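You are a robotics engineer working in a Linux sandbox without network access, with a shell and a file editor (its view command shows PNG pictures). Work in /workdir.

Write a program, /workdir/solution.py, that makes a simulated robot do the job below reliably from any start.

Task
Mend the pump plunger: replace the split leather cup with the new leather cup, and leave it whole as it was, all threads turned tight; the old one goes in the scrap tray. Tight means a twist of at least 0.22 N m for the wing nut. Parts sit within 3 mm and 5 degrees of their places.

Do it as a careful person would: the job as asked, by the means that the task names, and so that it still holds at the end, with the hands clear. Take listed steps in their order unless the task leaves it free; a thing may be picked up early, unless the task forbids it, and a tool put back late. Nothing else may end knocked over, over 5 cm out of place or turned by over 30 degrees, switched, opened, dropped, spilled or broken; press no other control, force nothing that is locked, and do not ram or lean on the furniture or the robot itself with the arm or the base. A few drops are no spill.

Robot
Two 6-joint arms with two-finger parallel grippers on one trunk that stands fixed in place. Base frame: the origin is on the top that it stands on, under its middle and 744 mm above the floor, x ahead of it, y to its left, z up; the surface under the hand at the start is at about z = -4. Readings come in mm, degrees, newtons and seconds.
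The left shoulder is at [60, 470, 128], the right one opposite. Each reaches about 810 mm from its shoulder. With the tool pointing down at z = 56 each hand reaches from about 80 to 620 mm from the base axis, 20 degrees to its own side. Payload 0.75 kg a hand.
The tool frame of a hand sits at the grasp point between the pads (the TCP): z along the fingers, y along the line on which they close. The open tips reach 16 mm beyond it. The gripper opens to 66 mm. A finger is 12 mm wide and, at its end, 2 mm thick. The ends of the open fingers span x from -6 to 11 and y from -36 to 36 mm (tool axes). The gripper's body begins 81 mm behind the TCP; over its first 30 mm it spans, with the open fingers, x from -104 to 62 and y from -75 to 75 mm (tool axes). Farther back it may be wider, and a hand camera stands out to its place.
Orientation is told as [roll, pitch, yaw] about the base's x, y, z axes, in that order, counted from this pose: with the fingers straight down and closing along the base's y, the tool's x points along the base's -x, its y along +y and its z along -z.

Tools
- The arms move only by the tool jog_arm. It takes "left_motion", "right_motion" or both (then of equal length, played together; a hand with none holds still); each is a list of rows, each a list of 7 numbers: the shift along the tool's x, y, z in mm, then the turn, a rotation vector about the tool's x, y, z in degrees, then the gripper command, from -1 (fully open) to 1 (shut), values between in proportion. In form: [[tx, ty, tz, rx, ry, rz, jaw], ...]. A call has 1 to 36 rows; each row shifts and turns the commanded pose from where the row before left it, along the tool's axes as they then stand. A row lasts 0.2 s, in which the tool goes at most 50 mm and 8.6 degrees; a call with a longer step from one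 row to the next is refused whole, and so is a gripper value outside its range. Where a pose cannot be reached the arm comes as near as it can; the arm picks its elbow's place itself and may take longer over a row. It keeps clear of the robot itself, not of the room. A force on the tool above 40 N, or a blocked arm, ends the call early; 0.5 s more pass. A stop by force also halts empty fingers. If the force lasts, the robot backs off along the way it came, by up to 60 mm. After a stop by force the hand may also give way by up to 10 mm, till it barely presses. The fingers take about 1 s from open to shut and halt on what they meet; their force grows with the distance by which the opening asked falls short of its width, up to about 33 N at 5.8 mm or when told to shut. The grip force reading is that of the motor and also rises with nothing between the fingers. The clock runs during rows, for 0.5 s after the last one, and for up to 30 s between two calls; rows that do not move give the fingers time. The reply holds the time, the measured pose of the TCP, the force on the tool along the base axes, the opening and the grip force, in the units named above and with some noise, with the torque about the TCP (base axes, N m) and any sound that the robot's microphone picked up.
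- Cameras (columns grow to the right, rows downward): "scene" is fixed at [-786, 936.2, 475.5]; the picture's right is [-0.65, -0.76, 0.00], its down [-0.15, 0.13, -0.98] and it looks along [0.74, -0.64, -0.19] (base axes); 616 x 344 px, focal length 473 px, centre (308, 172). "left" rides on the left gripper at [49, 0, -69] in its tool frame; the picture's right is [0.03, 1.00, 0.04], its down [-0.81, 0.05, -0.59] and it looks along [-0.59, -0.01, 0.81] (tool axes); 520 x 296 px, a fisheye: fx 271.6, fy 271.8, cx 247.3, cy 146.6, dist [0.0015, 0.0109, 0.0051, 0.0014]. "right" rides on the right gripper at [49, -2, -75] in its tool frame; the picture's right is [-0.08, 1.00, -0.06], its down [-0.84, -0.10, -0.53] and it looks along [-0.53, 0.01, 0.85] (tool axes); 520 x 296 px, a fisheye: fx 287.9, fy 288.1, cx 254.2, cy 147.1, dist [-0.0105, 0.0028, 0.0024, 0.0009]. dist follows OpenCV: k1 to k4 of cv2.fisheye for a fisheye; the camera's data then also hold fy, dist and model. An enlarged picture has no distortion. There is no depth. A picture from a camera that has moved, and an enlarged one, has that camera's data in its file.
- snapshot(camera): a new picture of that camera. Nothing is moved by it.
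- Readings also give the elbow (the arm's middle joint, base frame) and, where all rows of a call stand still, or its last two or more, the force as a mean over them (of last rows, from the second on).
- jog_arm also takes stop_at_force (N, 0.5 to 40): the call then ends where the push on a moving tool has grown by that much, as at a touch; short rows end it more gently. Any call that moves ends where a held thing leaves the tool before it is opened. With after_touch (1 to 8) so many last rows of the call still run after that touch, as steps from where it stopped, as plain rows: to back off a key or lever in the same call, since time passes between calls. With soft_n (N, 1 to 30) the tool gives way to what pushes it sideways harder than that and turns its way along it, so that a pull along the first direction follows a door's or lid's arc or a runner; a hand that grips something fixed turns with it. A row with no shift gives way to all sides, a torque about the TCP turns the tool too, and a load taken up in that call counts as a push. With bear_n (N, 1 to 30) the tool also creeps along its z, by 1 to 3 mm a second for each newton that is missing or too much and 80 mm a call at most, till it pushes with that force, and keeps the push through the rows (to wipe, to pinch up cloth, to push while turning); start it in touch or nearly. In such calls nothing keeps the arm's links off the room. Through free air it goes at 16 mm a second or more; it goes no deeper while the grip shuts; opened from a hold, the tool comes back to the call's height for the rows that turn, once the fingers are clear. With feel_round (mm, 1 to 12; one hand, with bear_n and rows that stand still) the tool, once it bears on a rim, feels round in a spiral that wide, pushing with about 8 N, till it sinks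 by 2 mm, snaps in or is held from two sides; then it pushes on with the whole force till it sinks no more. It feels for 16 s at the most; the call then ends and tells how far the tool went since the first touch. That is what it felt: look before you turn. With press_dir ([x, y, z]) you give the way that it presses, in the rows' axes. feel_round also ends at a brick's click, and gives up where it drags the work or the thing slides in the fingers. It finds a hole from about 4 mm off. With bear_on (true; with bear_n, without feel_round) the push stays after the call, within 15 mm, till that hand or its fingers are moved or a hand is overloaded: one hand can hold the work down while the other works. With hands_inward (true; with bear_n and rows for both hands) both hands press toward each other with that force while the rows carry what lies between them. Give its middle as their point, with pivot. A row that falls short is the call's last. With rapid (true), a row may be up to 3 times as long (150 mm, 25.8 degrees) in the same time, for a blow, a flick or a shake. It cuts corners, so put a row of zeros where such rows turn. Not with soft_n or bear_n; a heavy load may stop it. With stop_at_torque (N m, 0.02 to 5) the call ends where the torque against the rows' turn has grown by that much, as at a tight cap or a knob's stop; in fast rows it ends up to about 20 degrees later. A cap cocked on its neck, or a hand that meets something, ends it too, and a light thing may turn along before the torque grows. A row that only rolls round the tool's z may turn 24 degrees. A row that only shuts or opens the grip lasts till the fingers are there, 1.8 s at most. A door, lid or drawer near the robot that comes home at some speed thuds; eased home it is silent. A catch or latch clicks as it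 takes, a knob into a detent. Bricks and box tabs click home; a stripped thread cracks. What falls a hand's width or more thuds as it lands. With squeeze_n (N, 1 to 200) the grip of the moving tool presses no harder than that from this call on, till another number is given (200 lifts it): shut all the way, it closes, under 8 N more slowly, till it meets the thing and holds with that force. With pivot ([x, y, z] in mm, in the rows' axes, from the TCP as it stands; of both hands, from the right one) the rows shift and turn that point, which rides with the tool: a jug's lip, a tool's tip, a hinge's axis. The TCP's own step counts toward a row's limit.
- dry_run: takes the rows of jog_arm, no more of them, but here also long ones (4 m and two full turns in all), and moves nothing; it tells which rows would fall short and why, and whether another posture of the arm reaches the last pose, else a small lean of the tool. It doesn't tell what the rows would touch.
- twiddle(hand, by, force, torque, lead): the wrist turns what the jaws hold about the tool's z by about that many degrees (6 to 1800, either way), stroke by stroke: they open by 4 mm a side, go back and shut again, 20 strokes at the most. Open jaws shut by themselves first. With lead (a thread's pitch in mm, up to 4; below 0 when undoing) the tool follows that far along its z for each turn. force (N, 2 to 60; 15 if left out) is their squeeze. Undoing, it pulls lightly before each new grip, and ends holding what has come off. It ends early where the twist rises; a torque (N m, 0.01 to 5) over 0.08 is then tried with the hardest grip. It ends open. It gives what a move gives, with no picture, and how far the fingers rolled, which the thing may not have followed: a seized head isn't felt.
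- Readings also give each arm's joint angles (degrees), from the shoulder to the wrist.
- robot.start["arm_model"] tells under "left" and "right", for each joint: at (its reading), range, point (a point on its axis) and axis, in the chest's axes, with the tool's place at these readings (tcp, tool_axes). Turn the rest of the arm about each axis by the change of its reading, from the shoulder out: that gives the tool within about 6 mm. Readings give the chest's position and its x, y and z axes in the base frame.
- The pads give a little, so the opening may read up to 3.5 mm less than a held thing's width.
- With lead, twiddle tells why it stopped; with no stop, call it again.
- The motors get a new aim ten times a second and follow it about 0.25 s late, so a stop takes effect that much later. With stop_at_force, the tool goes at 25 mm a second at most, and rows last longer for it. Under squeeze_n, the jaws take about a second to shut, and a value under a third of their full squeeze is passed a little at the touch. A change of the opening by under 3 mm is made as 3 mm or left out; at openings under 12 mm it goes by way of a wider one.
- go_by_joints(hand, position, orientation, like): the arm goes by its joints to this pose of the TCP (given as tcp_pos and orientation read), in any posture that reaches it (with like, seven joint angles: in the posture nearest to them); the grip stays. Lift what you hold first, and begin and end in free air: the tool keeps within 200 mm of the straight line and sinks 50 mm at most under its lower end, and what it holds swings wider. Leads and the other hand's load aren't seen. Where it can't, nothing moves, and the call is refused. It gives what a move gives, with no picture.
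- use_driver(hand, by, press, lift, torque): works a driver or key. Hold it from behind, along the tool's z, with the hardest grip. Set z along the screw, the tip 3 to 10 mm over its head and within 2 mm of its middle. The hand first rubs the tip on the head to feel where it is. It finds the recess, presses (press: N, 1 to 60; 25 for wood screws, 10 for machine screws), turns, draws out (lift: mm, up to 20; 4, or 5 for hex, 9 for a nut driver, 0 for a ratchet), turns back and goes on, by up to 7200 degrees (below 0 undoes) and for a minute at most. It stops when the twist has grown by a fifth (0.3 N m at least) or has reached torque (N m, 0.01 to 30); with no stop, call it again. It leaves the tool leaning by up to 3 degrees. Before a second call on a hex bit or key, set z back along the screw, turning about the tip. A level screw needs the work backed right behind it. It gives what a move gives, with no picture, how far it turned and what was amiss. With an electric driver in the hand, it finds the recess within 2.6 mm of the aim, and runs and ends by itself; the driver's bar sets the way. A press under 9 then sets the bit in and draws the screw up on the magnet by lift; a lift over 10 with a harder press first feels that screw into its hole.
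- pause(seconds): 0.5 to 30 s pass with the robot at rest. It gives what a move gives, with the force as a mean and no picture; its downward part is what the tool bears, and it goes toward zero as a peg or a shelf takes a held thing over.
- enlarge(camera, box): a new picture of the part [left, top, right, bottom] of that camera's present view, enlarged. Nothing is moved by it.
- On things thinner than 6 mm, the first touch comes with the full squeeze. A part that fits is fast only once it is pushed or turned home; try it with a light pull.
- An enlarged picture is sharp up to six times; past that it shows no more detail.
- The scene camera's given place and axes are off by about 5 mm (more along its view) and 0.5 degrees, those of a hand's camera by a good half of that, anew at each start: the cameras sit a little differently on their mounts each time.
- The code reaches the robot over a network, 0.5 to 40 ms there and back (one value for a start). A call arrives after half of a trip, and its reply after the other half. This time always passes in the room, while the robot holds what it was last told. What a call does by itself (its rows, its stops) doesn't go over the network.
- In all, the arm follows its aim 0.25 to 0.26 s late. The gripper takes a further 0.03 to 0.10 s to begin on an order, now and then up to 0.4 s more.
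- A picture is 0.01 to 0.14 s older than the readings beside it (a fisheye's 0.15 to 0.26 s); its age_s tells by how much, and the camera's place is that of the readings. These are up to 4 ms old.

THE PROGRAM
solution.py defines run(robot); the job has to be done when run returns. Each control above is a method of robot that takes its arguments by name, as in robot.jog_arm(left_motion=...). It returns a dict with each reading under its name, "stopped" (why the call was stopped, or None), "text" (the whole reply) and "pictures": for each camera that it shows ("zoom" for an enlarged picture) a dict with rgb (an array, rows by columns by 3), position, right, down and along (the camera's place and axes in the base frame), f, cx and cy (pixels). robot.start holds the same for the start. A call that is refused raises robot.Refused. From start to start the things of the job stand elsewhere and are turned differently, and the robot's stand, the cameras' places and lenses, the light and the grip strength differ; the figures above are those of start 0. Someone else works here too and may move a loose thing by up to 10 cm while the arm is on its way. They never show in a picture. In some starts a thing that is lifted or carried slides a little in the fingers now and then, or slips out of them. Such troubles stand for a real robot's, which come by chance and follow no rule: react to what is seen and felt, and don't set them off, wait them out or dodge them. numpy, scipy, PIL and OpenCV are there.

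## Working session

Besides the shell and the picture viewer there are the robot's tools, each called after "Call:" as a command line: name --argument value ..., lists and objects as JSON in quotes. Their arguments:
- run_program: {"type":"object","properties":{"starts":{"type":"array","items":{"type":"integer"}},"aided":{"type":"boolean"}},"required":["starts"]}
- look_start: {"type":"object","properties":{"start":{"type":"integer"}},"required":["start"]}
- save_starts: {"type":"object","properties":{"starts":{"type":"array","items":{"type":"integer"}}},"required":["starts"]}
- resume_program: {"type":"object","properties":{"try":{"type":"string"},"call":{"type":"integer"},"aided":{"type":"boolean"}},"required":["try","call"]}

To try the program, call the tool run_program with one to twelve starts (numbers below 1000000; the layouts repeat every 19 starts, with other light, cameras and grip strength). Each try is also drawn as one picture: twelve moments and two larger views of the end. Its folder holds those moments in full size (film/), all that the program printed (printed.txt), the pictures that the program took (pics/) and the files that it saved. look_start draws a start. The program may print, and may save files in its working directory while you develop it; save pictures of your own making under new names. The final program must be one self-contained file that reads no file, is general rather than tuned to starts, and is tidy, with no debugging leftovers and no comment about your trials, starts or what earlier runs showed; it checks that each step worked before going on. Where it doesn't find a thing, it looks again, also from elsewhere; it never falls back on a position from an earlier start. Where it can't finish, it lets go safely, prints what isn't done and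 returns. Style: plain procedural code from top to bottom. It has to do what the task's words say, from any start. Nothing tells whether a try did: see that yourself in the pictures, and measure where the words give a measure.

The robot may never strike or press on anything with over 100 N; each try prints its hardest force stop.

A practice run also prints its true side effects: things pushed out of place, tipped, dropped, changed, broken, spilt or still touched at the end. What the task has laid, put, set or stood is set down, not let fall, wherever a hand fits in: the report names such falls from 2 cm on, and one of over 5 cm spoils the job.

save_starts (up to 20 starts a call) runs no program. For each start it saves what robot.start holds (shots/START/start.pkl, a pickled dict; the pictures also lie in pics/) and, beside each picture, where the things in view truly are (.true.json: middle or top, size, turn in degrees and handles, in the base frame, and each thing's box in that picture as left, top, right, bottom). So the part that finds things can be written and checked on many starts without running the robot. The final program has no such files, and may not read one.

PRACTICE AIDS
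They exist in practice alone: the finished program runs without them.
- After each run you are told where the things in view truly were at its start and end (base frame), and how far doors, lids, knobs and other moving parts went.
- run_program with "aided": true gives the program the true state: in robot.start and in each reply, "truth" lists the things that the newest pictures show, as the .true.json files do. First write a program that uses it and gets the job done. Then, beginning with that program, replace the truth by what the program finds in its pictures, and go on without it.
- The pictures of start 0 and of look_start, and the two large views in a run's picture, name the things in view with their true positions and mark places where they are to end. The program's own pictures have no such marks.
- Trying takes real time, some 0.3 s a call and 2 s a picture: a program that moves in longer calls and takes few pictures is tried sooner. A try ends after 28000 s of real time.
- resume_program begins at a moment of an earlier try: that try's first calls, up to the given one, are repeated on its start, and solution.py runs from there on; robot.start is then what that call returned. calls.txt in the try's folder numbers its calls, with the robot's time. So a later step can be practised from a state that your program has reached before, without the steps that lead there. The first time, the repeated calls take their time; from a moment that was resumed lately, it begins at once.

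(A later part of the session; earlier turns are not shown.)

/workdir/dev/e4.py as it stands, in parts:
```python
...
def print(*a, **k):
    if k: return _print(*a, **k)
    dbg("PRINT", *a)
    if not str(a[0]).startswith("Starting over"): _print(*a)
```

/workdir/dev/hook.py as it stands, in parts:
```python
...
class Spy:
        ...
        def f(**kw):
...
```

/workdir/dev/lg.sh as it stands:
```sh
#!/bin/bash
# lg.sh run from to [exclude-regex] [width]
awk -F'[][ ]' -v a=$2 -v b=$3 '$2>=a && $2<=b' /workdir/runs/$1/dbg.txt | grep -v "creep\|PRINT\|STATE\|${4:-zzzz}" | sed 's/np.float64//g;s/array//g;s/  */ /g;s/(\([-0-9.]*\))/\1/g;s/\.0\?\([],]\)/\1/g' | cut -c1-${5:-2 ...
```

Call:
run_program --starts '[94,95,96,97,98,99,100,101,102,103,104,108]' --aided true

```text
start 94: the program ran to its end; ended at 1752 s after 1561 calls; force stops 0; side effects: none; picture: runs/041_start94/film.png
truly, at the start (base frame, mm): leather cup middle [317.0, 176.0, 8.0], turned 84.0 degrees; leather cup middle [266.0, 39.0, 124.0], turned -88.0 degrees; brass follower middle [266.0, 39.0, 141.0], turned -88.0 degrees; steel collar middle [266.0, 39.0, 155.0], turned -88.0 degrees; wing nut middle [266.0, 39.0, 172.0], turned -88.0 degrees; split leather cup middle [266.0, 39.0, 101.0], turned -88.0 degrees; scrap top [141.0, -131.0, 3.0], turned -114.0 degrees; plunger leaflet middle [538.0, -25.0, 138.0], turned -94.0 degrees; scrap tray middle [141.0, -131.0, 12.0], turned -114.0 degrees
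truly, at the end (base frame, mm): leather cup middle [266.0, 40.0, 101.0], turned 79.0 degrees; brass spacer middle [266.0, 39.0, 119.0], turned -89.0 degrees; leather cup middle [266.0, 39.0, 124.0], turned 152.0 degrees; brass follower middle [266.0, 39.0, 141.0], turned -89.0 degrees; steel collar middle [266.0, 39.0, 155.0], turned -89.0 degrees; wing nut middle [266.0, 39.0, 172.0], turned -14.0 degrees; split leather cup middle [143.0, -128.0, 12.0], turned 172.0 degrees; scrap top [141.0, -131.0, 3.0], turned -114.0 degrees; scrap tray middle [141.0, -131.0, 12.0], turned -114.0 degrees

start 95: the program ran to its end; ended at 1957 s after 1707 calls; force stops 0; side effects: none; picture: runs/041_start95/film.png
truly, at the start (base frame, mm): leather cup middle [121.0, 128.0, 4.0], turned -16.0 degrees; leather cup middle [207.0, -36.0, 113.0], turned -91.0 degrees; brass follower middle [207.0, -36.0, 129.0], turned -91.0 degrees; steel collar middle [207.0, -36.0, 141.0], turned -91.0 degrees; wing nut middle [207.0, -36.0, 157.0], turned 32.0 degrees; split leather cup middle [207.0, -36.0, 91.0], turned -91.0 degrees; scrap top [156.0, -165.0, 0.0], turned -71.0 degrees; scrap tray middle [156.0, -165.0, 8.0], turned -71.0 degrees; plunger leaflet middle [489.0, -58.0, 124.0], turned -82.0 degrees
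truly, at the end (base frame, mm): leather cup middle [207.0, -37.0, 91.0], turned -19.0 degrees; leather cup middle [207.0, -37.0, 113.0], turned -69.0 degrees; brass follower middle [208.0, -36.0, 128.0], turned -91.0 degrees; steel collar middle [207.0, -36.0, 141.0], turned -91.0 degrees; wing nut middle [207.0, -36.0, 157.0], turned -28.0 degrees; split leather cup middle [155.0, -169.0, 8.0], turned -87.0 degrees; scrap top [156.0, -165.0, 0.0], turned -71.0 degrees; scrap tray middle [156.0, -165.0, 8.0], turned -71.0 degrees

start 96: the program ran to its end; ended at 1074 s after 865 calls; force stops 0; side effects: none; picture: runs/041_start96/film.png
truly, at the start (base frame, mm): leather cup middle [229.0, 146.0, 7.0], turned -176.0 degrees; brass spacer middle [222.0, -11.0, 109.0], turned -86.0 degrees; leather cup middle [222.0, -11.0, 114.0], turned -86.0 degrees; brass follower middle [222.0, -11.0, 129.0], turned -86.0 degrees; steel collar middle [222.0, -11.0, 141.0], turned -86.0 degrees; wing nut middle [222.0, -11.0, 158.0], turned -70.0 degrees; split leather cup middle [222.0, -11.0, 92.0], turned -86.0 degrees; scrap top [128.0, -164.0, 3.0], turned -95.0 degrees; plunger leaflet middle [463.0, 5.0, 132.0], turned -80.0 degrees; scrap tray middle [128.0, -164.0, 11.0], turned -95.0 degrees
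truly, at the end (base frame, mm): leather cup middle [116.0, 94.0, 7.0], turned -119.0 degrees; brass spacer middle [327.0, -114.0, 8.0], turned -67.0 degrees; leather cup middle [57.0, -288.0, 7.0], turned -110.0 degrees; brass follower middle [229.0, -280.0, 7.0], turned -112.0 degrees; steel collar middle [142.0, -290.0, 4.0], turned -76.0 degrees; wing nut middle [246.0, -170.0, 11.0], turned 90.0 degrees; split leather cup middle [129.0, -165.0, 11.0], turned -82.0 degrees; scrap top [128.0, -164.0, 3.0], turned -95.0 degrees; scrap tray middle [128.0, -164.0, 11.0], turned -95.0 degrees; plunger leaflet middle [463.0, 5.0, 132.0], turned -80.0 degrees
Giving up: stopped in row 4 (left hand): the held thing left the tool; the commanded pose is now the measured one. Not done: build up the plunger with the new cup; turn the wing nut tight.
The left hand is not clear: the new cup does not sit in the fingers as it should.

start 97: the program ran to its end; ended at 1547 s after 1285 calls; force stops 0; side effects: none; picture: runs/041_start97/film.png
truly, at the start (base frame, mm): leather cup middle [273.0, 59.0, 88.0], turned -90.0 degrees; brass spacer middle [273.0, 59.0, 105.0], turned -90.0 degrees; leather cup middle [244.0, 164.0, -1.0], turned 86.0 degrees; brass follower middle [273.0, 59.0, 127.0], turned -90.0 degrees; steel collar middle [273.0, 59.0, 139.0], turned -90.0 degrees; wing nut middle [273.0, 59.0, 156.0], turned -90.0 degrees; split leather cup middle [273.0, 59.0, 110.0], turned -90.0 degrees; scrap top [338.0, -215.0, -5.0], turned -83.0 degrees; plunger leaflet middle [531.0, 182.0, 116.0], turned -73.0 degrees; scrap tray middle [338.0, -215.0, 3.0], turned -83.0 degrees
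truly, at the end (base frame, mm): leather cup middle [273.0, 60.0, 88.0], turned -90.0 degrees; brass spacer middle [273.0, 60.0, 105.0], turned -90.0 degrees; leather cup middle [273.0, 59.0, 110.0], turned -78.0 degrees; brass follower middle [273.0, 59.0, 126.0], turned 169.0 degrees; steel collar middle [272.0, 59.0, 139.0], turned -90.0 degrees; wing nut middle [273.0, 59.0, 155.0], turned -180.0 degrees; split leather cup middle [337.0, -216.0, 3.0], turned 18.0 degrees; scrap top [338.0, -215.0, -5.0], turned -83.0 degrees; scrap tray middle [338.0, -215.0, 3.0], turned -83.0 degrees; plunger leaflet middle [531.0, 182.0, 116.0], turned -73.0 degrees

start 98: the program ran to its end; ended at 1418 s after 1199 calls; force stops 0; side effects: none; picture: runs/041_start98/film.png
truly, at the start (base frame, mm): leather cup middle [155.0, -121.0, 94.0], turned 97.0 degrees; leather cup middle [293.0, -157.0, 1.0], turned -160.0 degrees; brass follower middle [155.0, -121.0, 135.0], turned 97.0 degrees; steel collar middle [155.0, -121.0, 148.0], turned 97.0 degrees; wing nut middle [155.0, -121.0, 165.0], turned 97.0 degrees; split leather cup middle [155.0, -121.0, 118.0], turned 97.0 degrees; scrap top [257.0, 117.0, -4.0], turned 104.0 degrees
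truly, at the end (base frame, mm): leather cup middle [155.0, -121.0, 94.0], turned 97.0 degrees; leather cup middle [154.0, -121.0, 118.0], turned -114.0 degrees; brass follower middle [154.0, -121.0, 135.0], turned 97.0 degrees; steel collar middle [154.0, -121.0, 148.0], turned 85.0 degrees; wing nut middle [155.0, -121.0, 165.0], turned 111.0 degrees; split leather cup middle [255.0, 116.0, 5.0], turned 82.0 degrees; scrap top [255.0, 116.0, -4.0], turned 104.0 degrees; scrap tray middle [255.0, 116.0, 6.0], turned 104.0 degrees

start 99: the program ran to its end; ended at 1687 s after 1301 calls; force stops 0; side effects: pl cup1 is still touched; pl collar was dropped, not set down; picture: runs/041_start99/film.png
truly, at the start (base frame, mm): leather cup middle [263.0, 216.0, 7.0], turned 112.0 degrees; leather cup middle [306.0, 42.0, 116.0], turned -95.0 degrees; brass follower middle [306.0, 42.0, 131.0], turned -95.0 degrees; steel collar middle [306.0, 42.0, 144.0], turned -95.0 degrees; wing nut middle [306.0, 42.0, 160.0], turned -95.0 degrees; split leather cup middle [306.0, 42.0, 94.0], turned -95.0 degrees; scrap top [253.0, -218.0, 3.0], turned -91.0 degrees; scrap tray middle [253.0, -218.0, 11.0], turned -91.0 degrees; plunger leaflet middle [574.0, 82.0, 129.0], turned -83.0 degrees
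truly, at the end (base frame, mm): leather cup middle [305.0, 42.0, 128.0], turned 102.0 degrees; brass spacer middle [157.0, 52.0, 8.0], turned -123.0 degrees; leather cup middle [256.0, 191.0, 64.0], turned -84.0 degrees; brass follower middle [171.0, 234.0, 7.0], turned -91.0 degrees; steel collar middle [174.0, 141.0, 3.0], turned -20.0 degrees; wing nut middle [351.0, 270.0, 10.0], turned -179.0 degrees; split leather cup middle [250.0, -218.0, 11.0], turned -121.0 degrees; scrap top [253.0, -218.0, 3.0], turned -91.0 degrees; plunger leaflet middle [574.0, 82.0, 129.0], turned -83.0 degrees; scrap tray middle [253.0, -218.0, 11.0], turned -91.0 degrees
Giving up: the new cup does not get to the rod. Not done: build up the plunger with the new cup; turn the wing nut tight.
The left hand is not clear: the new cup does not sit in the fingers as it should.

start 100: the program ran to its end; ended at 1854 s after 1489 calls; force stops 0; side effects: none; picture: runs/041_start100/film.png
truly, at the start (base frame, mm): leather cup middle [139.0, -55.0, 92.0], turned 84.0 degrees; brass spacer middle [139.0, -55.0, 109.0], turned 84.0 degrees; leather cup middle [259.0, -151.0, 4.0], turned -12.0 degrees; brass follower middle [139.0, -55.0, 130.0], turned 84.0 degrees; steel collar middle [139.0, -55.0, 143.0], turned 84.0 degrees; wing nut middle [139.0, -55.0, 159.0], turned 84.0 degrees; split leather cup middle [139.0, -55.0, 114.0], turned 84.0 degrees; scrap top [291.0, 93.0, 0.0], turned 63.0 degrees; scrap tray middle [291.0, 93.0, 8.0], turned 63.0 degrees
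truly, at the end (base frame, mm): leather cup middle [139.0, -55.0, 92.0], turned 84.0 degrees; brass spacer middle [139.0, -55.0, 109.0], turned 84.0 degrees; leather cup middle [139.0, -56.0, 114.0], turned -2.0 degrees; brass follower middle [139.0, -55.0, 130.0], turned 83.0 degrees; steel collar middle [139.0, -56.0, 143.0], turned 83.0 degrees; wing nut middle [139.0, -55.0, 159.0], turned -99.0 degrees; split leather cup middle [291.0, 93.0, 8.0], turned -10.0 degrees; scrap top [291.0, 93.0, 0.0], turned 63.0 degrees; scrap tray middle [291.0, 93.0, 8.0], turned 63.0 degrees

start 101: the program ran to its end; ended at 1855 s after 1499 calls; force stops 0; side effects: none; picture: runs/041_start101/film.png
truly, at the start (base frame, mm): leather cup middle [167.0, -2.0, 88.0], turned 85.0 degrees; leather cup middle [215.0, -165.0, 3.0], turned 67.0 degrees; brass follower middle [167.0, -2.0, 125.0], turned 85.0 degrees; steel collar middle [167.0, -2.0, 137.0], turned 85.0 degrees; wing nut middle [167.0, -2.0, 156.0], turned 176.0 degrees; split leather cup middle [167.0, -2.0, 110.0], turned 85.0 degrees; scrap top [160.0, 170.0, -1.0], turned 62.0 degrees; scrap tray middle [160.0, 170.0, 8.0], turned 62.0 degrees
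truly, at the end (base frame, mm): leather cup middle [167.0, -2.0, 88.0], turned 84.0 degrees; leather cup middle [167.0, -3.0, 110.0], turned 84.0 degrees; brass follower middle [167.0, -2.0, 125.0], turned 85.0 degrees; steel collar middle [168.0, -3.0, 137.0], turned 77.0 degrees; wing nut middle [167.0, -2.0, 153.0], turned 171.0 degrees; split leather cup middle [157.0, 173.0, 7.0], turned -119.0 degrees; scrap top [160.0, 170.0, -1.0], turned 62.0 degrees; scrap tray middle [160.0, 170.0, 8.0], turned 62.0 degrees

start 102: the program ran to its end; ended at 1160 s after 959 calls; force stops 0; side effects: none; picture: runs/041_start102/film.png
truly, at the start (base frame, mm): leather cup middle [295.0, 11.0, 92.0], turned -88.0 degrees; leather cup middle [356.0, 128.0, 5.0], turned -139.0 degrees; brass follower middle [295.0, 11.0, 129.0], turned -88.0 degrees; steel collar middle [295.0, 11.0, 141.0], turned -88.0 degrees; wing nut middle [295.0, 11.0, 159.0], turned -53.0 degrees; split leather cup middle [295.0, 11.0, 113.0], turned -88.0 degrees; scrap top [250.0, -158.0, 2.0], turned -89.0 degrees; scrap tray middle [250.0, -158.0, 11.0], turned -89.0 degrees; plunger leaflet middle [575.0, 47.0, 123.0], turned -84.0 degrees
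truly, at the end (base frame, mm): leather cup middle [295.0, 11.0, 92.0], turned -88.0 degrees; leather cup middle [295.0, 12.0, 113.0], turned 128.0 degrees; brass follower middle [294.0, 11.0, 129.0], turned -91.0 degrees; steel collar middle [294.0, 12.0, 141.0], turned -89.0 degrees; wing nut middle [295.0, 11.0, 156.0], turned -47.0 degrees; split leather cup middle [249.0, -158.0, 10.0], turned 20.0 degrees; scrap top [250.0, -158.0, 2.0], turned -89.0 degrees; scrap tray middle [250.0, -158.0, 11.0], turned -89.0 degrees

start 103: the program ran to its end; ended at 2279 s after 1957 calls; force stops 0; side effects: none; picture: runs/041_start103/film.png
truly, at the start (base frame, mm): leather cup middle [286.0, 231.0, 2.0], turned -9.0 degrees; leather cup middle [276.0, 25.0, 105.0], turned -88.0 degrees; brass follower middle [276.0, 25.0, 120.0], turned -88.0 degrees; steel collar middle [276.0, 25.0, 132.0], turned -88.0 degrees; wing nut middle [276.0, 25.0, 147.0], turned 128.0 degrees; split leather cup middle [276.0, 25.0, 84.0], turned -88.0 degrees; scrap top [253.0, -235.0, -1.0], turned -106.0 degrees; scrap tray middle [253.0, -235.0, 9.0], turned -106.0 degrees; plunger leaflet middle [556.0, 55.0, 127.0], turned -80.0 degrees
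truly, at the end (base frame, mm): leather cup middle [275.0, 25.0, 84.0], turned -28.0 degrees; leather cup middle [276.0, 26.0, 105.0], turned 69.0 degrees; brass follower middle [276.0, 25.0, 120.0], turned -94.0 degrees; steel collar middle [276.0, 25.0, 131.0], turned -100.0 degrees; wing nut middle [276.0, 25.0, 146.0], turned 135.0 degrees; split leather cup middle [252.0, -234.0, 7.0], turned 72.0 degrees; scrap top [253.0, -235.0, -1.0], turned -106.0 degrees; scrap tray middle [253.0, -235.0, 9.0], turned -106.0 degrees

start 104: the program ran to its end; ended at 1851 s after 1489 calls; force stops 0; side effects: none; picture: runs/041_start104/film.png
truly, at the start (base frame, mm): leather cup middle [218.0, 75.0, 86.0], turned -89.0 degrees; leather cup middle [244.0, 192.0, -2.0], turned 93.0 degrees; brass follower middle [218.0, 75.0, 124.0], turned -89.0 degrees; steel collar middle [218.0, 75.0, 137.0], turned -89.0 degrees; wing nut middle [218.0, 75.0, 153.0], turned -11.0 degrees; split leather cup middle [218.0, 75.0, 108.0], turned -89.0 degrees; scrap top [158.0, -166.0, -6.0], turned -54.0 degrees; plunger leaflet middle [509.0, 213.0, 129.0], turned -98.0 degrees
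truly, at the end (base frame, mm): leather cup middle [218.0, 74.0, 86.0], turned -89.0 degrees; brass spacer middle [218.0, 74.0, 103.0], turned -89.0 degrees; leather cup middle [217.0, 75.0, 108.0], turned -35.0 degrees; brass follower middle [217.0, 74.0, 124.0], turned 22.0 degrees; steel collar middle [218.0, 74.0, 137.0], turned -90.0 degrees; wing nut middle [218.0, 75.0, 153.0], turned -144.0 degrees; split leather cup middle [158.0, -170.0, 2.0], turned -50.0 degrees; scrap top [158.0, -166.0, -6.0], turned -54.0 degrees; plunger leaflet middle [509.0, 213.0, 129.0], turned -98.0 degrees; scrap tray middle [158.0, -166.0, 2.0], turned -54.0 degrees

start 108: the program ran to its end; ended at 1590 s after 1290 calls; force stops 0; side effects: none; picture: runs/041_start108/film.png
truly, at the start (base frame, mm): leather cup middle [120.0, 89.0, 85.0], turned -93.0 degrees; leather cup middle [18.0, 181.0, 4.0], turned -17.0 degrees; brass follower middle [120.0, 89.0, 121.0], turned -93.0 degrees; steel collar middle [120.0, 89.0, 132.0], turned -93.0 degrees; wing nut middle [120.0, 89.0, 147.0], turned -93.0 degrees; split leather cup middle [120.0, 89.0, 106.0], turned -93.0 degrees; scrap top [164.0, -215.0, 0.0], turned -104.0 degrees; shed mug middle [540.0, -540.0, 48.0], turned 11.0 degrees; plunger leaflet middle [320.0, 88.0, 121.0], turned -82.0 degrees; scrap tray middle [164.0, -215.0, 8.0], turned -104.0 degrees
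truly, at the end (base frame, mm): leather cup middle [120.0, 89.0, 85.0], turned -93.0 degrees; brass spacer middle [120.0, 89.0, 101.0], turned -94.0 degrees; leather cup middle [120.0, 89.0, 106.0], turned -23.0 degrees; brass follower middle [120.0, 88.0, 121.0], turned -89.0 degrees; steel collar middle [119.0, 89.0, 132.0], turned -54.0 degrees; wing nut middle [120.0, 89.0, 147.0], turned 38.0 degrees; split leather cup middle [165.0, -216.0, 7.0], turned 33.0 degrees; scrap top [164.0, -215.0, 0.0], turned -104.0 degrees; scrap tray middle [164.0, -215.0, 8.0], turned -104.0 degrees; plunger leaflet middle [320.0, 88.0, 121.0], turned -82.0 degrees; shed mug middle [540.0, -540.0, 48.0], turned 11.0 degrees
```

```bash
cd /workdir; for f in runs/041_*; do s=${f#runs/}; echo "== ${s#041_}"; dev/lg.sh $s 0 9999 zzz 400 | grep "INJECT\|MISHAP\|look_for" | grep -v "injected" | python3 -c "
import sys,re
for l in sys.stdin:
    if 'look_for' in l:
        F=re.findall(r'\(\(\[([^]]*)\]\), (\d+), ([0-9.]+)',l); F.sort(key=lambda f:-float(f[2])); print('    ->',F[0] if F else l,F[1][2] if len(F)>1 else '')
    else: print(l[:100].rstrip())
"; done
```

```text
== start100
[229 336] INJECT wing nut z 43 off 138
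    -> (' 125, -191, 3', '1', '0.43') 0.22
[525 688] INJECT upper cup z 43 off 211
    -> ('284, 96, 8', '1', '0.74') 0.32
[824 1088] INJECT new cup z 21 off 153
    -> (' 255, -148, 4', '0', '0.82') 0.38
[950 1256] INJECT new cup z 207 off 5
    -> ('136, -55, 128', '19', '0.65') 0.37
== start101
[416 500] INJECT upper cup z 32 off 152
    -> ('312, -47, 3', '1', '0.77') 0.35
[558 700] INJECT upper cup z 210 off 149
    -> (' 351, -107, 2', '176', '0.67') 0.34
    -> (' 227, -282, 3', '1', '0.79') 0.33
[872 1120] MISHAP upper cup tray the upper cup is not where it was
    -> ('396, -79, 3', '2', '0.8') 0.32
== start102
[223 318] INJECT wing nut z 32 off 153
    -> ('236, 162, 6', '0', '0.7') 0.37
== start103
[254 351] MISHAP collar bench the collar does not sit in the fingers as it should
    -> ('273, 24, 134', '4', '0.63') 0.2
[553 683] INJECT upper cup z 53 off 158
    -> ('119, 82, 2', '1', '0.71') 0.28
[1030 1215] INJECT spacer z 205 off 305
    -> ('122, 293, 3', '1', '0.78') 0.29
[1377 1564] INJECT collar z 161 off 0
    -> ('273, 24, 134', '4', '0.58') 0.39
[1487 1701] MISHAP collar rod the collar does not sit in the fingers as it should
    -> ('273, 24, 134', '2', '0.64') 0.41
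[1687 1912] INJECT wing nut z 145 off 0
    -> ('273, 24, 149', '1', '0.66') 0.23
== start104
[318 402] INJECT follower z 25 off 156
    -> (' 86, 151, -0', '0', '0.81') 0.24
[519 658] INJECT upper cup z 20 off 248
    -> (' 163, -171, 3', '1', '0.7') 0.36
[665 859] INJECT upper cup z 24 off 139
    -> ('131, -29, -0', '1', '0.74') 0.39
[954 1214] INJECT follower z 199 off 156
    -> (' 89, 176, -2', '179', '0.78') 0.41
    -> ('262, 252, -1', '0', '0.75') 0.3
== start108
[246 342] MISHAP collar bench stopped in row 4 (left hand): the held thing left the tool; the comman
    -> (' 4, 286, 5', '2', '0.86') 0.39
[354 472] INJECT follower z 154 off 0
    -> ('115, 90, 121', '1', '0.68') 0.31
[470 622] INJECT follower z 145 off 1
    -> ('116, 90, 123', '0', '0.63') 0.29
[655 836] INJECT upper cup z 63 off 137
    -> ('157, -23, 4', '0', '0.77') 0.37
[920 1158] INJECT follower z 26 off 233
    -> ('160, 318, 4', '0', '0.73') 0.33
== start94
[806 872] INJECT upper cup z 184 off 2
    -> ('268, 44, 138', '22', '0.52') 0.35
[982 1089] INJECT upper cup z 66 off 226
    -> ('230, 283, 6', '1', '0.72') 0.3
[1091 1235] INJECT upper cup z 23 off 246
    -> ('221, 299, 7', '1', '0.72') 0.3
== start95
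[399 481] INJECT upper cup z 215 off 1
    -> ('208, -31, 113', '0', '0.55') 0.42
[537 648] INJECT upper cup z 213 off 4
    -> ('208, -32, 113', '1', '0.55') 0.44
[1112 1252] INJECT upper cup z 67 off 257
    -> (' 26, -207, 4', '1', '0.73') 0.38
[1439 1588] MISHAP wing nut rod the wing nut is not where it was
    -> (' 153, -320, 4', '1', '0.71') 0.23
== start96
[280 378] INJECT collar z 54 off 296
    -> (' 138, -290, 9', '0', '0.82') 0.3
[471 590] INJECT upper cup z 35 off 323
    -> (' 54, -287, 9', '1', '0.8') 0.51
[736 895] INJECT new cup z 73 off 155
    -> ('228, 141, 9', '1', '0.86') 0.2
[855 1057] INJECT new cup z 11 off 148
== start97
[352 449] INJECT follower z 202 off 1
    -> ('273, 57, 127', '0', '0.59') 0.28
[473 610] MISHAP follower bench stopped in row 1 (left hand): the held thing left the tool; the comm
    -> ('274, 57, 127', '0', '0.59') 0.25
[791 999] INJECT new cup z 202 off 5
    -> ('274, 57, 110', '1', '0.45') 0.25
== start98
[377 470] INJECT upper cup z 55 off 164
    -> ('283, -35, -2', '1', '0.71') 0.35
[723 873] INJECT collar z 64 off 160
    -> (' 36, -233, -1', '3', '0.77') 0.4
[864 1032] INJECT collar z 149 off 0
    -> (' 147, -120, 151', '2', '0.63') 0.37
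== start99
[213 316] MISHAP wing nut bench stopped in row 11 (left hand): the held thing left the tool; the com
    -> ('259, 154, 8', '122', '0.71') 0.35
[316 473] INJECT wing nut z 230 off 162
    -> ('350, 208, 7', '90', '0.68') 0.3
[419 632] INJECT wing nut z 80 off 163
    -> ('353, 271, 7', '2', '0.65') 0.33
[527 789] INJECT collar z 221 off 152
    -> ('175, 142, 6', '1', '0.83') 0.33
[951 1244] MISHAP new cup rod the new cup is not where it was
    -> ('288, 274, 6', '0', '0.79') 0.24
[1065 1395] INJECT new cup z 180 off 2
    -> ('239, 389, 8', '1', '0.82') 0.69
[1239 1594] MISHAP new cup rod the new cup does not sit in the fingers as it should
[1255 1611] MISHAP new cup rod the new cup does not sit in the fingers as it should
[1260 1620] MISHAP new cup rod the new cup does not sit in the fingers as it should
[1265 1628] MISHAP new cup rod the new cup does not sit in the fingers as it should
[1270 1636] MISHAP new cup rod the new cup does not sit in the fingers as it should
[1275 1644] MISHAP new cup rod the new cup does not sit in the fingers as it should
[1280 1652] MISHAP new cup rod the new cup does not sit in the fingers as it should
[1285 1661] MISHAP new cup rod the new cup does not sit in the fingers as it should
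[1290 1669] MISHAP new cup rod the new cup does not sit in the fingers as it should
[1295 1677] MISHAP new cup rod the new cup does not sit in the fingers as it should
```

```bash
cd /workdir && dev/lg.sh 041_start99 940 1262 zzz 210; dev/lg.sh 041_start99 600 940 zzz 110 | grep "laid\|lower "; echo;  dev/lg.sh 041_start103 235 254; dev/lg.sh 041_start103 1470 1487; dev/lg.sh 041_start100 229 330
```

```text
[944 1231] tray [ 255. -216. -1.12] [ 253.24 -216.61 -1.12] 89 0.78
[945 1236] pick_up new cup left [263.85 217.5 -1.12] [29.42] 315 0
[951 1244] seen [266.23 221.19 1.82] 0.08
[951 1244] MISHAP new cup rod the new cup is not where it was
[996 1304] changed [(288, 270, 0.16), (267, 224, 0.15), (350, 4, 0.1), (-50, 24, 0.05), (-50, -20, 0.05), (543, 300, 0.05)]
[1040 1346] look_for new cup [(([288, 274, 6]), 0, 0.79), (([278, 236, 40]), 78, 0.17), (([331, 1, 10]), 93, 0.19), (([-55, 11, 34]), 108, 0.24)]
[1041 1365] pick_up new cup left [288.33 273.59 -1.66] [29.12] 345 0
[1047 1373] seen [289.28 273.67 -1.86] 0.84
[1058 1384] tilted [-0.18 -2.1 -0. ] 0.68 0.72
[1058 1384] hold new cup [ 1.14 0.25 20.15] 0.68 was [ 1.52 0. 19.43] tilt 0 gap 53.8 55.5
[1060 1386] tilted [-0.52 -2.39 0. ] 0.67 0.67
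[1060 1386] hold new cup [ 1.13 -0.34 19.85] 0.67 was [ 1.14 0.25 20.15] tilt 0 gap 53.8 55.5
[1065 1395] INJECT new cup z 180 off 2
[1067 1399] MISHAP new cup rod injected
[1112 1459] changed [(240, 381, 0.18), (261, 214, 0.18), (350, 6, 0.14), (471, 316, 0.08), (-45, 26, 0.06), (148, 15, 0.05)]
[1155 1498] look_for new cup [(([239, 389, 8]), 1, 0.82), (([272, 224, 39]), 102, 0.13), (([342, 9, 23]), 90, 0.17), (([489, 315, 17]), 139, 0.33), (([308, 42, 128]), 39, 0.69)]
[1156 1521] pick_up new cup left [239.41 388.6 0.25] [28.41] 300 0
[1161 1528] seen [240.8 389.9 -1.68] 0.85
[1173 1539] tilted [ 0.67 -1.69 0. ] 0.72 0.74
[1173 1539] hold new cup [ 0.64 0.02 20.59] 0.72 was [ 1.22 0. 19.86] tilt 0 gap 53.6 55.5
[1175 1541] tilted [0.24 0.13 0. ] 0.63 0.64
[1175 1541] hold new cup [ 0.9 0.06 20.24] 0.63 was [ 0.64 0.02 20.59] tilt 0 gap 53.6 55.5
[1181 1551] tilted [ 0. 0.31 -0. ] 0.55 0.55
[1181 1551] hold new cup [ 0.86 -0.07 20.28] 0.55 was [ 0.9 0.06 20.24] tilt 0 gap 53.6 55.5
[1205 1568] tilted [ 0.95 -5.72 0. ] 0.45 0.6
[1205 1568] hold new cup [-1.09 0.25 20.2 ] 0.6 was [ 0.86 -0.07 20.28] tilt 6 gap 52.6 55.5
[1205 1568] put_on new cup [ 2.89 -1.75 50.26]
[1219 1578] tilted [ 1.03 -1.35 0. ] 0.55 0.74
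[1219 1578] hold new cup [ 0.75 0.14 10.82] 0.74 was [-1.09 0.25 20.2 ] tilt 2 gap 55.2 55.5
[1219 1578] put_on new cup [ 0.03 0.51 52.06]
[1239 1594] tilted [1.81 2.02 0. ] 0.24 0.27
[1239 1594] hold new cup [ 1.42 1.32 13.16] 0.24 was [ 0.75 0.14 10.82] tilt 0 gap 50.4 55.5
[1239 1594] MISHAP new cup rod the new cup does not sit in the fingers as it should
[1251 1604] lower new cup left [256. 192. -1.12] 345 -7.170378625606923
[1255 1611] tilted [ 1.31 -1.58 0. ] 0.2 0.37
[1255 1611] hold new cup [-2.89 0.56 -1.04] 0.37 was [ 0.75 0.14 10.82] tilt 2 gap 48.8 55.5
[1255 1611] MISHAP new cup rod the new cup does not sit in the fingers as it should
[1257 1615] lower new cup left [256. 192. -1.12] 345 -7.170378625606923
[1260 1620] tilted [-1.11 0.02 0. ] 0.21 0.37
[1260 1620] hold new cup [-3.49 0.19 -0.46] 0.37 was [ 0.75 0.14 10.82] tilt 1 gap 48.8 55.5
[1260 1620] MISHAP new cup rod the new cup does not sit in the fingers as it should
[1262 1624] lower new cup left [256. 192. -1.12] 345 -7.170378625606923
[620 909] on rod? follower [ 0.22 -0.05 -0.6 ] 0.76
[639 923] hold follower [ 1.1 -0.17 23.55] 0.77 was [ 1.19 0. 23.51] tilt 0 gap 32.5 32.9
[653 933] hold follower [ 1.61 -0.07 23.77] 0.78 was [ 1.1 -0.17 23.55] tilt 0 gap 32.2 32.9
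[654 933] lower follower left [172. 234. -1.12] 300 0.3055578543777505
[660 943] hold follower [ 1.89 -0.11 23.41] 0.82 was [ 1.61 -0.07 23.77] tilt 0 gap 32.2 32.9
[673 954] laid [172.65 233.99 -0.48] [-0.27 -0.21 0. ] 0.75
[718 993] lower upper cup left [228. 304. -1.12] 270 0.19949243726399424
[737 1014] laid [227.69 303.92 -1.6 ] [-0.59 0.59 0.24] 0.84
[786 1055] lower spacer left [158. 52. -1.12] 270 -0.7343326643492781
[805 1074] laid [157.93 52.43 0.1 ] [ 0.13 -0.05 0.29] 0.78
[811 1083] on rod? lower cup [ 0.18 0.22 -1.11] 0.67
[834 1100] take_off lower cup
[836 1101] hold lower cup [ 2.06 -0.45 19.58] 0.6 was [ 2.4 0. 18.76] tilt 0 gap 55.4 55.5
[856 1118] hold lower cup [ 2.03 -0.23 19.54] 0.75 was [ 2.06 -0.45 19.58] tilt 1 gap 56.0 55.5
[856 1118] lower lower cup left [172. -32. -1.12] 285 0.00687326935720994
[864 1131] hold lower cup [ 2.23 -0.06 19.41] 0.81 was [ 2.03 -0.23 19.54] tilt 0 gap 56.0 55.5
[879 1144] laid [173.64 -32.94 -1.8 ] [-0.02 0.25 0.86] 0.75
[883 1155] pick_up lower cup right [173.64 -32.94 -1.8 ] [31.67] 75 0
[901 1176] hold lower cup [ 0.72 0.33 17.98] 0.72 was [ 1.98 0. 17.39] tilt 0 gap 53.6 55.5
[903 1178] hold lower cup [ 0.88 0.17 17.93] 0.75 was [ 0.72 0.33 17.98] tilt 1 gap 53.6 55.5
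[903 1178] lower lower cup right [ 252.99 -217.37 2.88] 60 0.04325890194505586
[909 1188] hold lower cup [ 0.29 0.15 19.69] 0.71 was [ 0.88 0.17 17.93] tilt 0 gap 52.5 55.5
[924 1200] laid [ 252.05 -217.91 2.56] [-0.57 -0.56 2.4 ] 0.77

[239 339] on rod? collar [ 0.07 -0.28 -0.35] 0.72
[252 350] take_off collar
[254 351] tilted [-0.11 0.05 0. ] 0.75 0.75
[254 351] hold collar [ 1.29 0.53 13.97] 0.75 was [ 1.69 0. 13.85] tilt 0 gap 30.4 25.3
[254 351] MISHAP collar bench the collar does not sit in the fingers as it should
[1474 1690] on rod? collar [ 0.39 0.06 -0.55] 0.73
[1485 1699] take_off collar
[1487 1701] tilted [0.35 0.03 0. ] 0.78 0.78
[1487 1701] hold collar [ 1.65 1.04 15.92] 0.78 was [ 1.83 0. 15.75] tilt 0 gap 30.2 25.3
[1487 1701] MISHAP collar rod the collar does not sit in the fingers as it should
[229 336] INJECT wing nut z 43 off 138
[231 338] MISHAP wing nut bench injected
[281 406] changed [(123, -189, 0.24), (560, 471, 0.08), (-87, -420, 0.05), (123, -6, 0.05), (-108, -26, 0.04), (-112, 147, 0.04)]
[316 443] look_for wing nut [(([ 125, -191, 3]), 1, 0.43), (([138, -3, 22]), 73, 0.22)]
[322 481] on rod? collar [ 0.01 0.54 -0.96] 0.83
```

```bash
cd /workdir && tar czf bak/src_042.tgz src dev/*.py && wc -l src/*.py && cat mk.sh && cat src/1_base.py
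```

```text
  254 src/1_base.py
   70 src/2_edges.py
   91 src/3_calib.py
   77 src/4_parts.py
  153 src/5_survey.py
   99 src/6_plan.py
  311 src/7_hands.py
  148 src/8_nut.py
  294 src/9_run.py
 1497 total
#!/bin/bash
# usage: ./mk.sh exp.py  (dev build)   or ./mk.sh (final build)
cd /workdir
if [ -n "$1" ]; then cat src/*.py dev/hook.py "$@" > solution.py; else cat src/*.py > solution.py; fi
(cat src/*.py; echo "def dbg(*a): print(*a)") > dev/sol.py
python3 -m py_compile solution.py
"""Mend the pump plunger: swap the split leather cup for the new one.

Lengths are mm, angles degrees. Poses are 4 x 4 matrices in a level frame that lies on the base frame.
"""
from types import SimpleNamespace

import cv2
import numpy as np
from scipy import ndimage
from scipy.optimize import least_squares
from scipy.spatial.transform import Rotation

JOINTS = [0, 1, 3, 4, 5, 6]  # the six real joints among the seven readings
OPENING = 66.0
FULL_SQUEEZE, CUP_SQUEEZE = 200, 7  # newtons; a loose cup goes oval in a hard grip
TIP = 16.0  # the fingertips reach this far beyond the TCP
WRIST = 200.0  # the wrist lies this far behind it
UP = np.array([0.0, 0.0, 1.0])
FINGER = np.array([(-9.1, 2.0, -9), (-1.9, 0.1, TIP), (8.4, 0.1, TIP), (8.4, 1.6, TIP), (12.8, 9.4, -4)])  # outline when shut

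job = SimpleNamespace()


class Stuck(Exception):
    """A step that could not be done."""


# ---------------------------------------------------------------- geometry

def frame(at=(0, 0, 0), turn=(0, 0, 0)):
    pose = np.eye(4)
    pose[:3, :3] = cv2.Rodrigues(np.radians(np.array(turn, float)))[0]
    pose[:3, 3] = at
    return pose


def turn_of(pose):
    return Rotation.from_matrix(pose[:3, :3]).as_rotvec(degrees=True)


def carry(pose, points):
    return np.asarray(points) @ pose[:3, :3].T + pose[:3, 3]


def raised(pose, by):
    return frame(by * UP) @ pose


def pointing_down(at, yaw):
    return frame(at, (0, 0, yaw)) @ frame(turn=(0, 180, 0))


def heading(vector):
    return np.degrees(np.arctan2(vector[1], vector[0]))


def yaw_of(pose):
    return heading(pose[:3, 1]) - 90


def tilt_of(pose):
    return np.degrees(np.arctan2(length(pose[:2, 2]), pose[2, 2]))


def wrap(angle, period=360):
    return (angle + period / 2) % period - period / 2


def length(vectors):
    return np.linalg.norm(vectors, axis=-1)


# ---------------------------------------------------------------- the arms

def make_arm(name):
    model = job.reading["arm_model"][name]
    chest = np.array(job.reading["chest position"])
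    tool = frame(chest + model["tcp"], turn_of(np.array(model["tool_axes"]).T))
    arm = SimpleNamespace(name=name, side=1 if name == "left" else -1, tool=tool, jaw=-1.0, held=None,
                          at=np.array(model["at"])[JOINTS], limits=np.array(model["range"])[JOINTS],
                          points=chest + np.array(model["point"])[JOINTS], axes=np.array(model["axis"])[JOINTS],
                          errors=np.zeros(19), slack=np.zeros(6), friction={1: [8.0], -1: [6.0]},
                          lens=job.reading["pictures"][name])
    arm.mount = np.linalg.inv(read_pose(arm)) @ camera_pose(arm.lens)
    return arm


def other(arm):
    return job.arms[arm is job.arms[0]]


def joints(arm):
    return np.array(job.reading[arm.name + "_joint angles"])[JOINTS]


def wrist_roll(arm):
    return -arm.side * joints(arm)[5]


def gap(arm):
    return job.reading[arm.name + "_finger_gap"]


def read_pose(arm):
    turn = Rotation.from_euler("xyz", job.reading[arm.name + "_orientation"], degrees=True)
    return frame(job.reading[arm.name + "_tcp_pos"], turn.as_rotvec(degrees=True)) @ frame(turn=(0, 180, 0))


def chain(arm, angles):
    """The tool's pose, and a point and the direction of each joint's axis, at these joint angles."""
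    pose, points, axes = np.eye(4), [], []
    for point, axis, angle in zip(arm.points, arm.axes, angles - arm.at):
        points.append(carry(pose, point))
        axes.append(pose[:3, :3] @ axis)
        link = frame(turn=axis * angle)
        link[:3, 3] = point - link[:3, :3] @ point
        pose = pose @ link
    return pose @ arm.tool, np.array(points), np.array(axes)


def jacobian(arm, angles):
    pose, points, axes = chain(arm, angles)
    return np.vstack([np.radians(np.cross(axes, pose[:3, 3] - points)).T, axes.T])


def difference(goal, pose):
    """The shift and the turn, in base axes, that lead from pose to goal."""
    return np.r_[goal[:3, 3] - pose[:3, 3], turn_of(goal[:3, :3] @ pose[:3, :3].T)]


def correction(arm, angles, errors):
    """What carries a pose that is read at these joint angles to where it truly is.

    errors: 0-5 joint offsets, 6-7 sag of shoulder and elbow, 8-12 shift and lean of the arm's foot,
    13-18 shift and turn of the camera on its mount.
    """
    read, points, _ = chain(arm, angles)
    elbow, wrist = (points[[2, 4], :2] - points[0, :2]) @ (read[:2, 3] - points[0, :2]) / length(read[:2, 3] - points[0, :2])
    sag = np.zeros(6)
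    sag[1:3] = (0.03 + errors[6:8]) * [0.0076 * elbow + 0.0125 * wrist, 0.0125 * (wrist - elbow)]
    foot = frame(points[0] + errors[8:11], (*errors[11:13], 0)) @ frame(-points[0])
    return foot @ chain(arm, angles + errors[:6] + sag)[0] @ np.linalg.inv(read)


def true_pose(arm):
    return correction(arm, joints(arm), arm.errors) @ read_pose(arm)


def jog(arm, steps, **options):
    rows = [[*map(float, step), float(arm.jaw)] for step in steps]
    job.reading = job.robot.jog_arm(**{arm.name + "_motion": rows}, **options)
    stopped = job.reading["stopped"] or ""
    if stopped and "stop_at_torque" not in options and (arm.held or "left the tool" not in stopped):
        raise Stuck(stopped)
    return stopped


def roll(arm, angle, step=20, **options):
    count = int(np.ceil(abs(angle) / step))
    return jog(arm, [np.r_[0, 0, 0, 0, 0, angle / count]] * count, **options) if count else ""


def shift(arm, motion, speed=30.0, rest=0):
    """Shift and turn the tool by motion (base axes), first taking up the play that friction gives the joints."""
    before, start = joints(arm), read_pose(arm)
    rates = jacobian(arm, before)
    wanted = np.linalg.pinv(rates) @ motion
    play = np.array([0.1, 0.6 + length(start[:2, 3] - arm.points[0, :2]) / 650, 0.5, 0.1, 0.2, 0.0])
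    extra = 0.7 * (np.sign(wanted) * play - arm.slack) * np.clip(abs(wanted) / 0.4 - 0.25, 0, 1)
    count = int(np.clip(np.ceil(max(length(motion[:3]) / speed, length(motion[3:]) / 7)), 1, 34 - rest))
    parts = [motion / count] * count
    if length(extra) > 0.5:
        parts.insert(0, rates @ extra)
    else:
        parts[0] = parts[0] + rates @ extra
    steps, axes = [], start[:3, :3]
    for part in parts:
        steps.append(np.r_[part[:3] @ axes, part[3:] @ axes])
        axes = frame(turn=part[3:])[:3, :3] @ axes
    jog(arm, steps + [np.zeros(6)] * rest)
    went = joints(arm) - before
    arm.slack = np.where(abs(went) > 0.45, np.sign(went) * play, np.clip(arm.slack + wanted + extra - went, -play, play))


def roll_at(arm, pose):
    """About the angle that the wrist's last joint needs for a pose."""
    return wrap(heading(carry(pose, -WRIST * UP) - arm.points[0]) - yaw_of(pose))


def move(arm, goal, within=3.0, speed=30.0, tries=4):
    """Bring the tool to a true pose; tells whether it got there."""
    if abs(roll_at(arm, goal) - wrist_roll(arm)) > 70:
        roll(arm, roll_at(arm, goal) - wrist_roll(arm))
    for _ in range(tries):
        miss = difference(goal, true_pose(arm))
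        if length(miss[:3]) < within and length(miss[3:]) < 0.7 + within / 3:
            return True
        shift(arm, difference(np.linalg.inv(correction(arm, joints(arm), arm.errors)) @ goal, read_pose(arm)), speed, rest=2)
    return length(difference(goal, true_pose(arm))[:3]) < 2 * within


def swing(arm, angles):
    """Turn all joints evenly to these angles, which takes the wrist safely through its straight position."""
    poses = [chain(arm, between)[0] for between in np.linspace(joints(arm), angles, 25)]
    steps = [np.linalg.inv(pose) @ following for pose, following in zip(poses, poses[1:])]
    jog(arm, [np.r_[step[:3, 3], turn_of(step)] for step in steps])


# ---------------------------------------------------------------- the cameras

def camera_pose(picture):
    return frame(picture["position"], turn_of(np.array([picture["right"], picture["down"], picture["along"]]).T))


def mount_error(arm, errors):
    return frame(errors[13:16] @ arm.mount[:3, :3], errors[16:19])


def place_view(view, errors):
    """The true pose of the camera that took this view."""
    return correction(view.arm, view.angles, errors) @ view.read @ mount_error(view.arm, errors)


def tool_of(view):
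    return view.pose @ np.linalg.inv(view.arm.mount @ mount_error(view.arm, view.arm.errors))


def look(arm, at, radius):
    """An enlarged picture of what lies within radius of a point."""
    x, y, z = carry(np.linalg.inv(true_pose(arm) @ arm.mount), at)
    lens, (rows, columns) = arm.lens, arm.lens["rgb"].shape[:2]
    bend = lens["f"] * np.arctan2(np.hypot(x, y), z) / max(np.hypot(x, y), 1e-6)
    half = min(lens["f"] * np.arctan(radius / length([x, y, z])), 0.4 * columns)
    u = np.clip(lens["cx"] + bend * x, half, columns - half)
    v = np.clip(lens["cy"] + bend * y, 10, rows - 10)
    tall = min(half, v, rows - v)
    picture = job.robot.enlarge(camera=arm.name, box=[int(u - half), int(v - tall), int(u + half), int(v + tall)])["pictures"]["zoom"]
    view = SimpleNamespace(arm=arm, angles=joints(arm), gap=gap(arm), read=camera_pose(picture), rgb=picture["rgb"],
                           fields={}, f=picture["f"], middle=np.array([picture["cx"], picture["cy"]]) - 0.5)
    view.pose = place_view(view, arm.errors)
    view.clear = clear_of_fingers(view)
    return view


def project(view, points):
    local = (points - view.pose[:3, 3]) @ view.pose[:3, :3]
    return view.middle + view.f * local[..., :2] / np.maximum(local[..., 2:], 1.0)


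def sample(image, pixels):
    """The image's values at an n x m array of pixels; zero outside it."""
    return cv2.remap(image, pixels.astype(np.float32), None, cv2.INTER_LINEAR)
```

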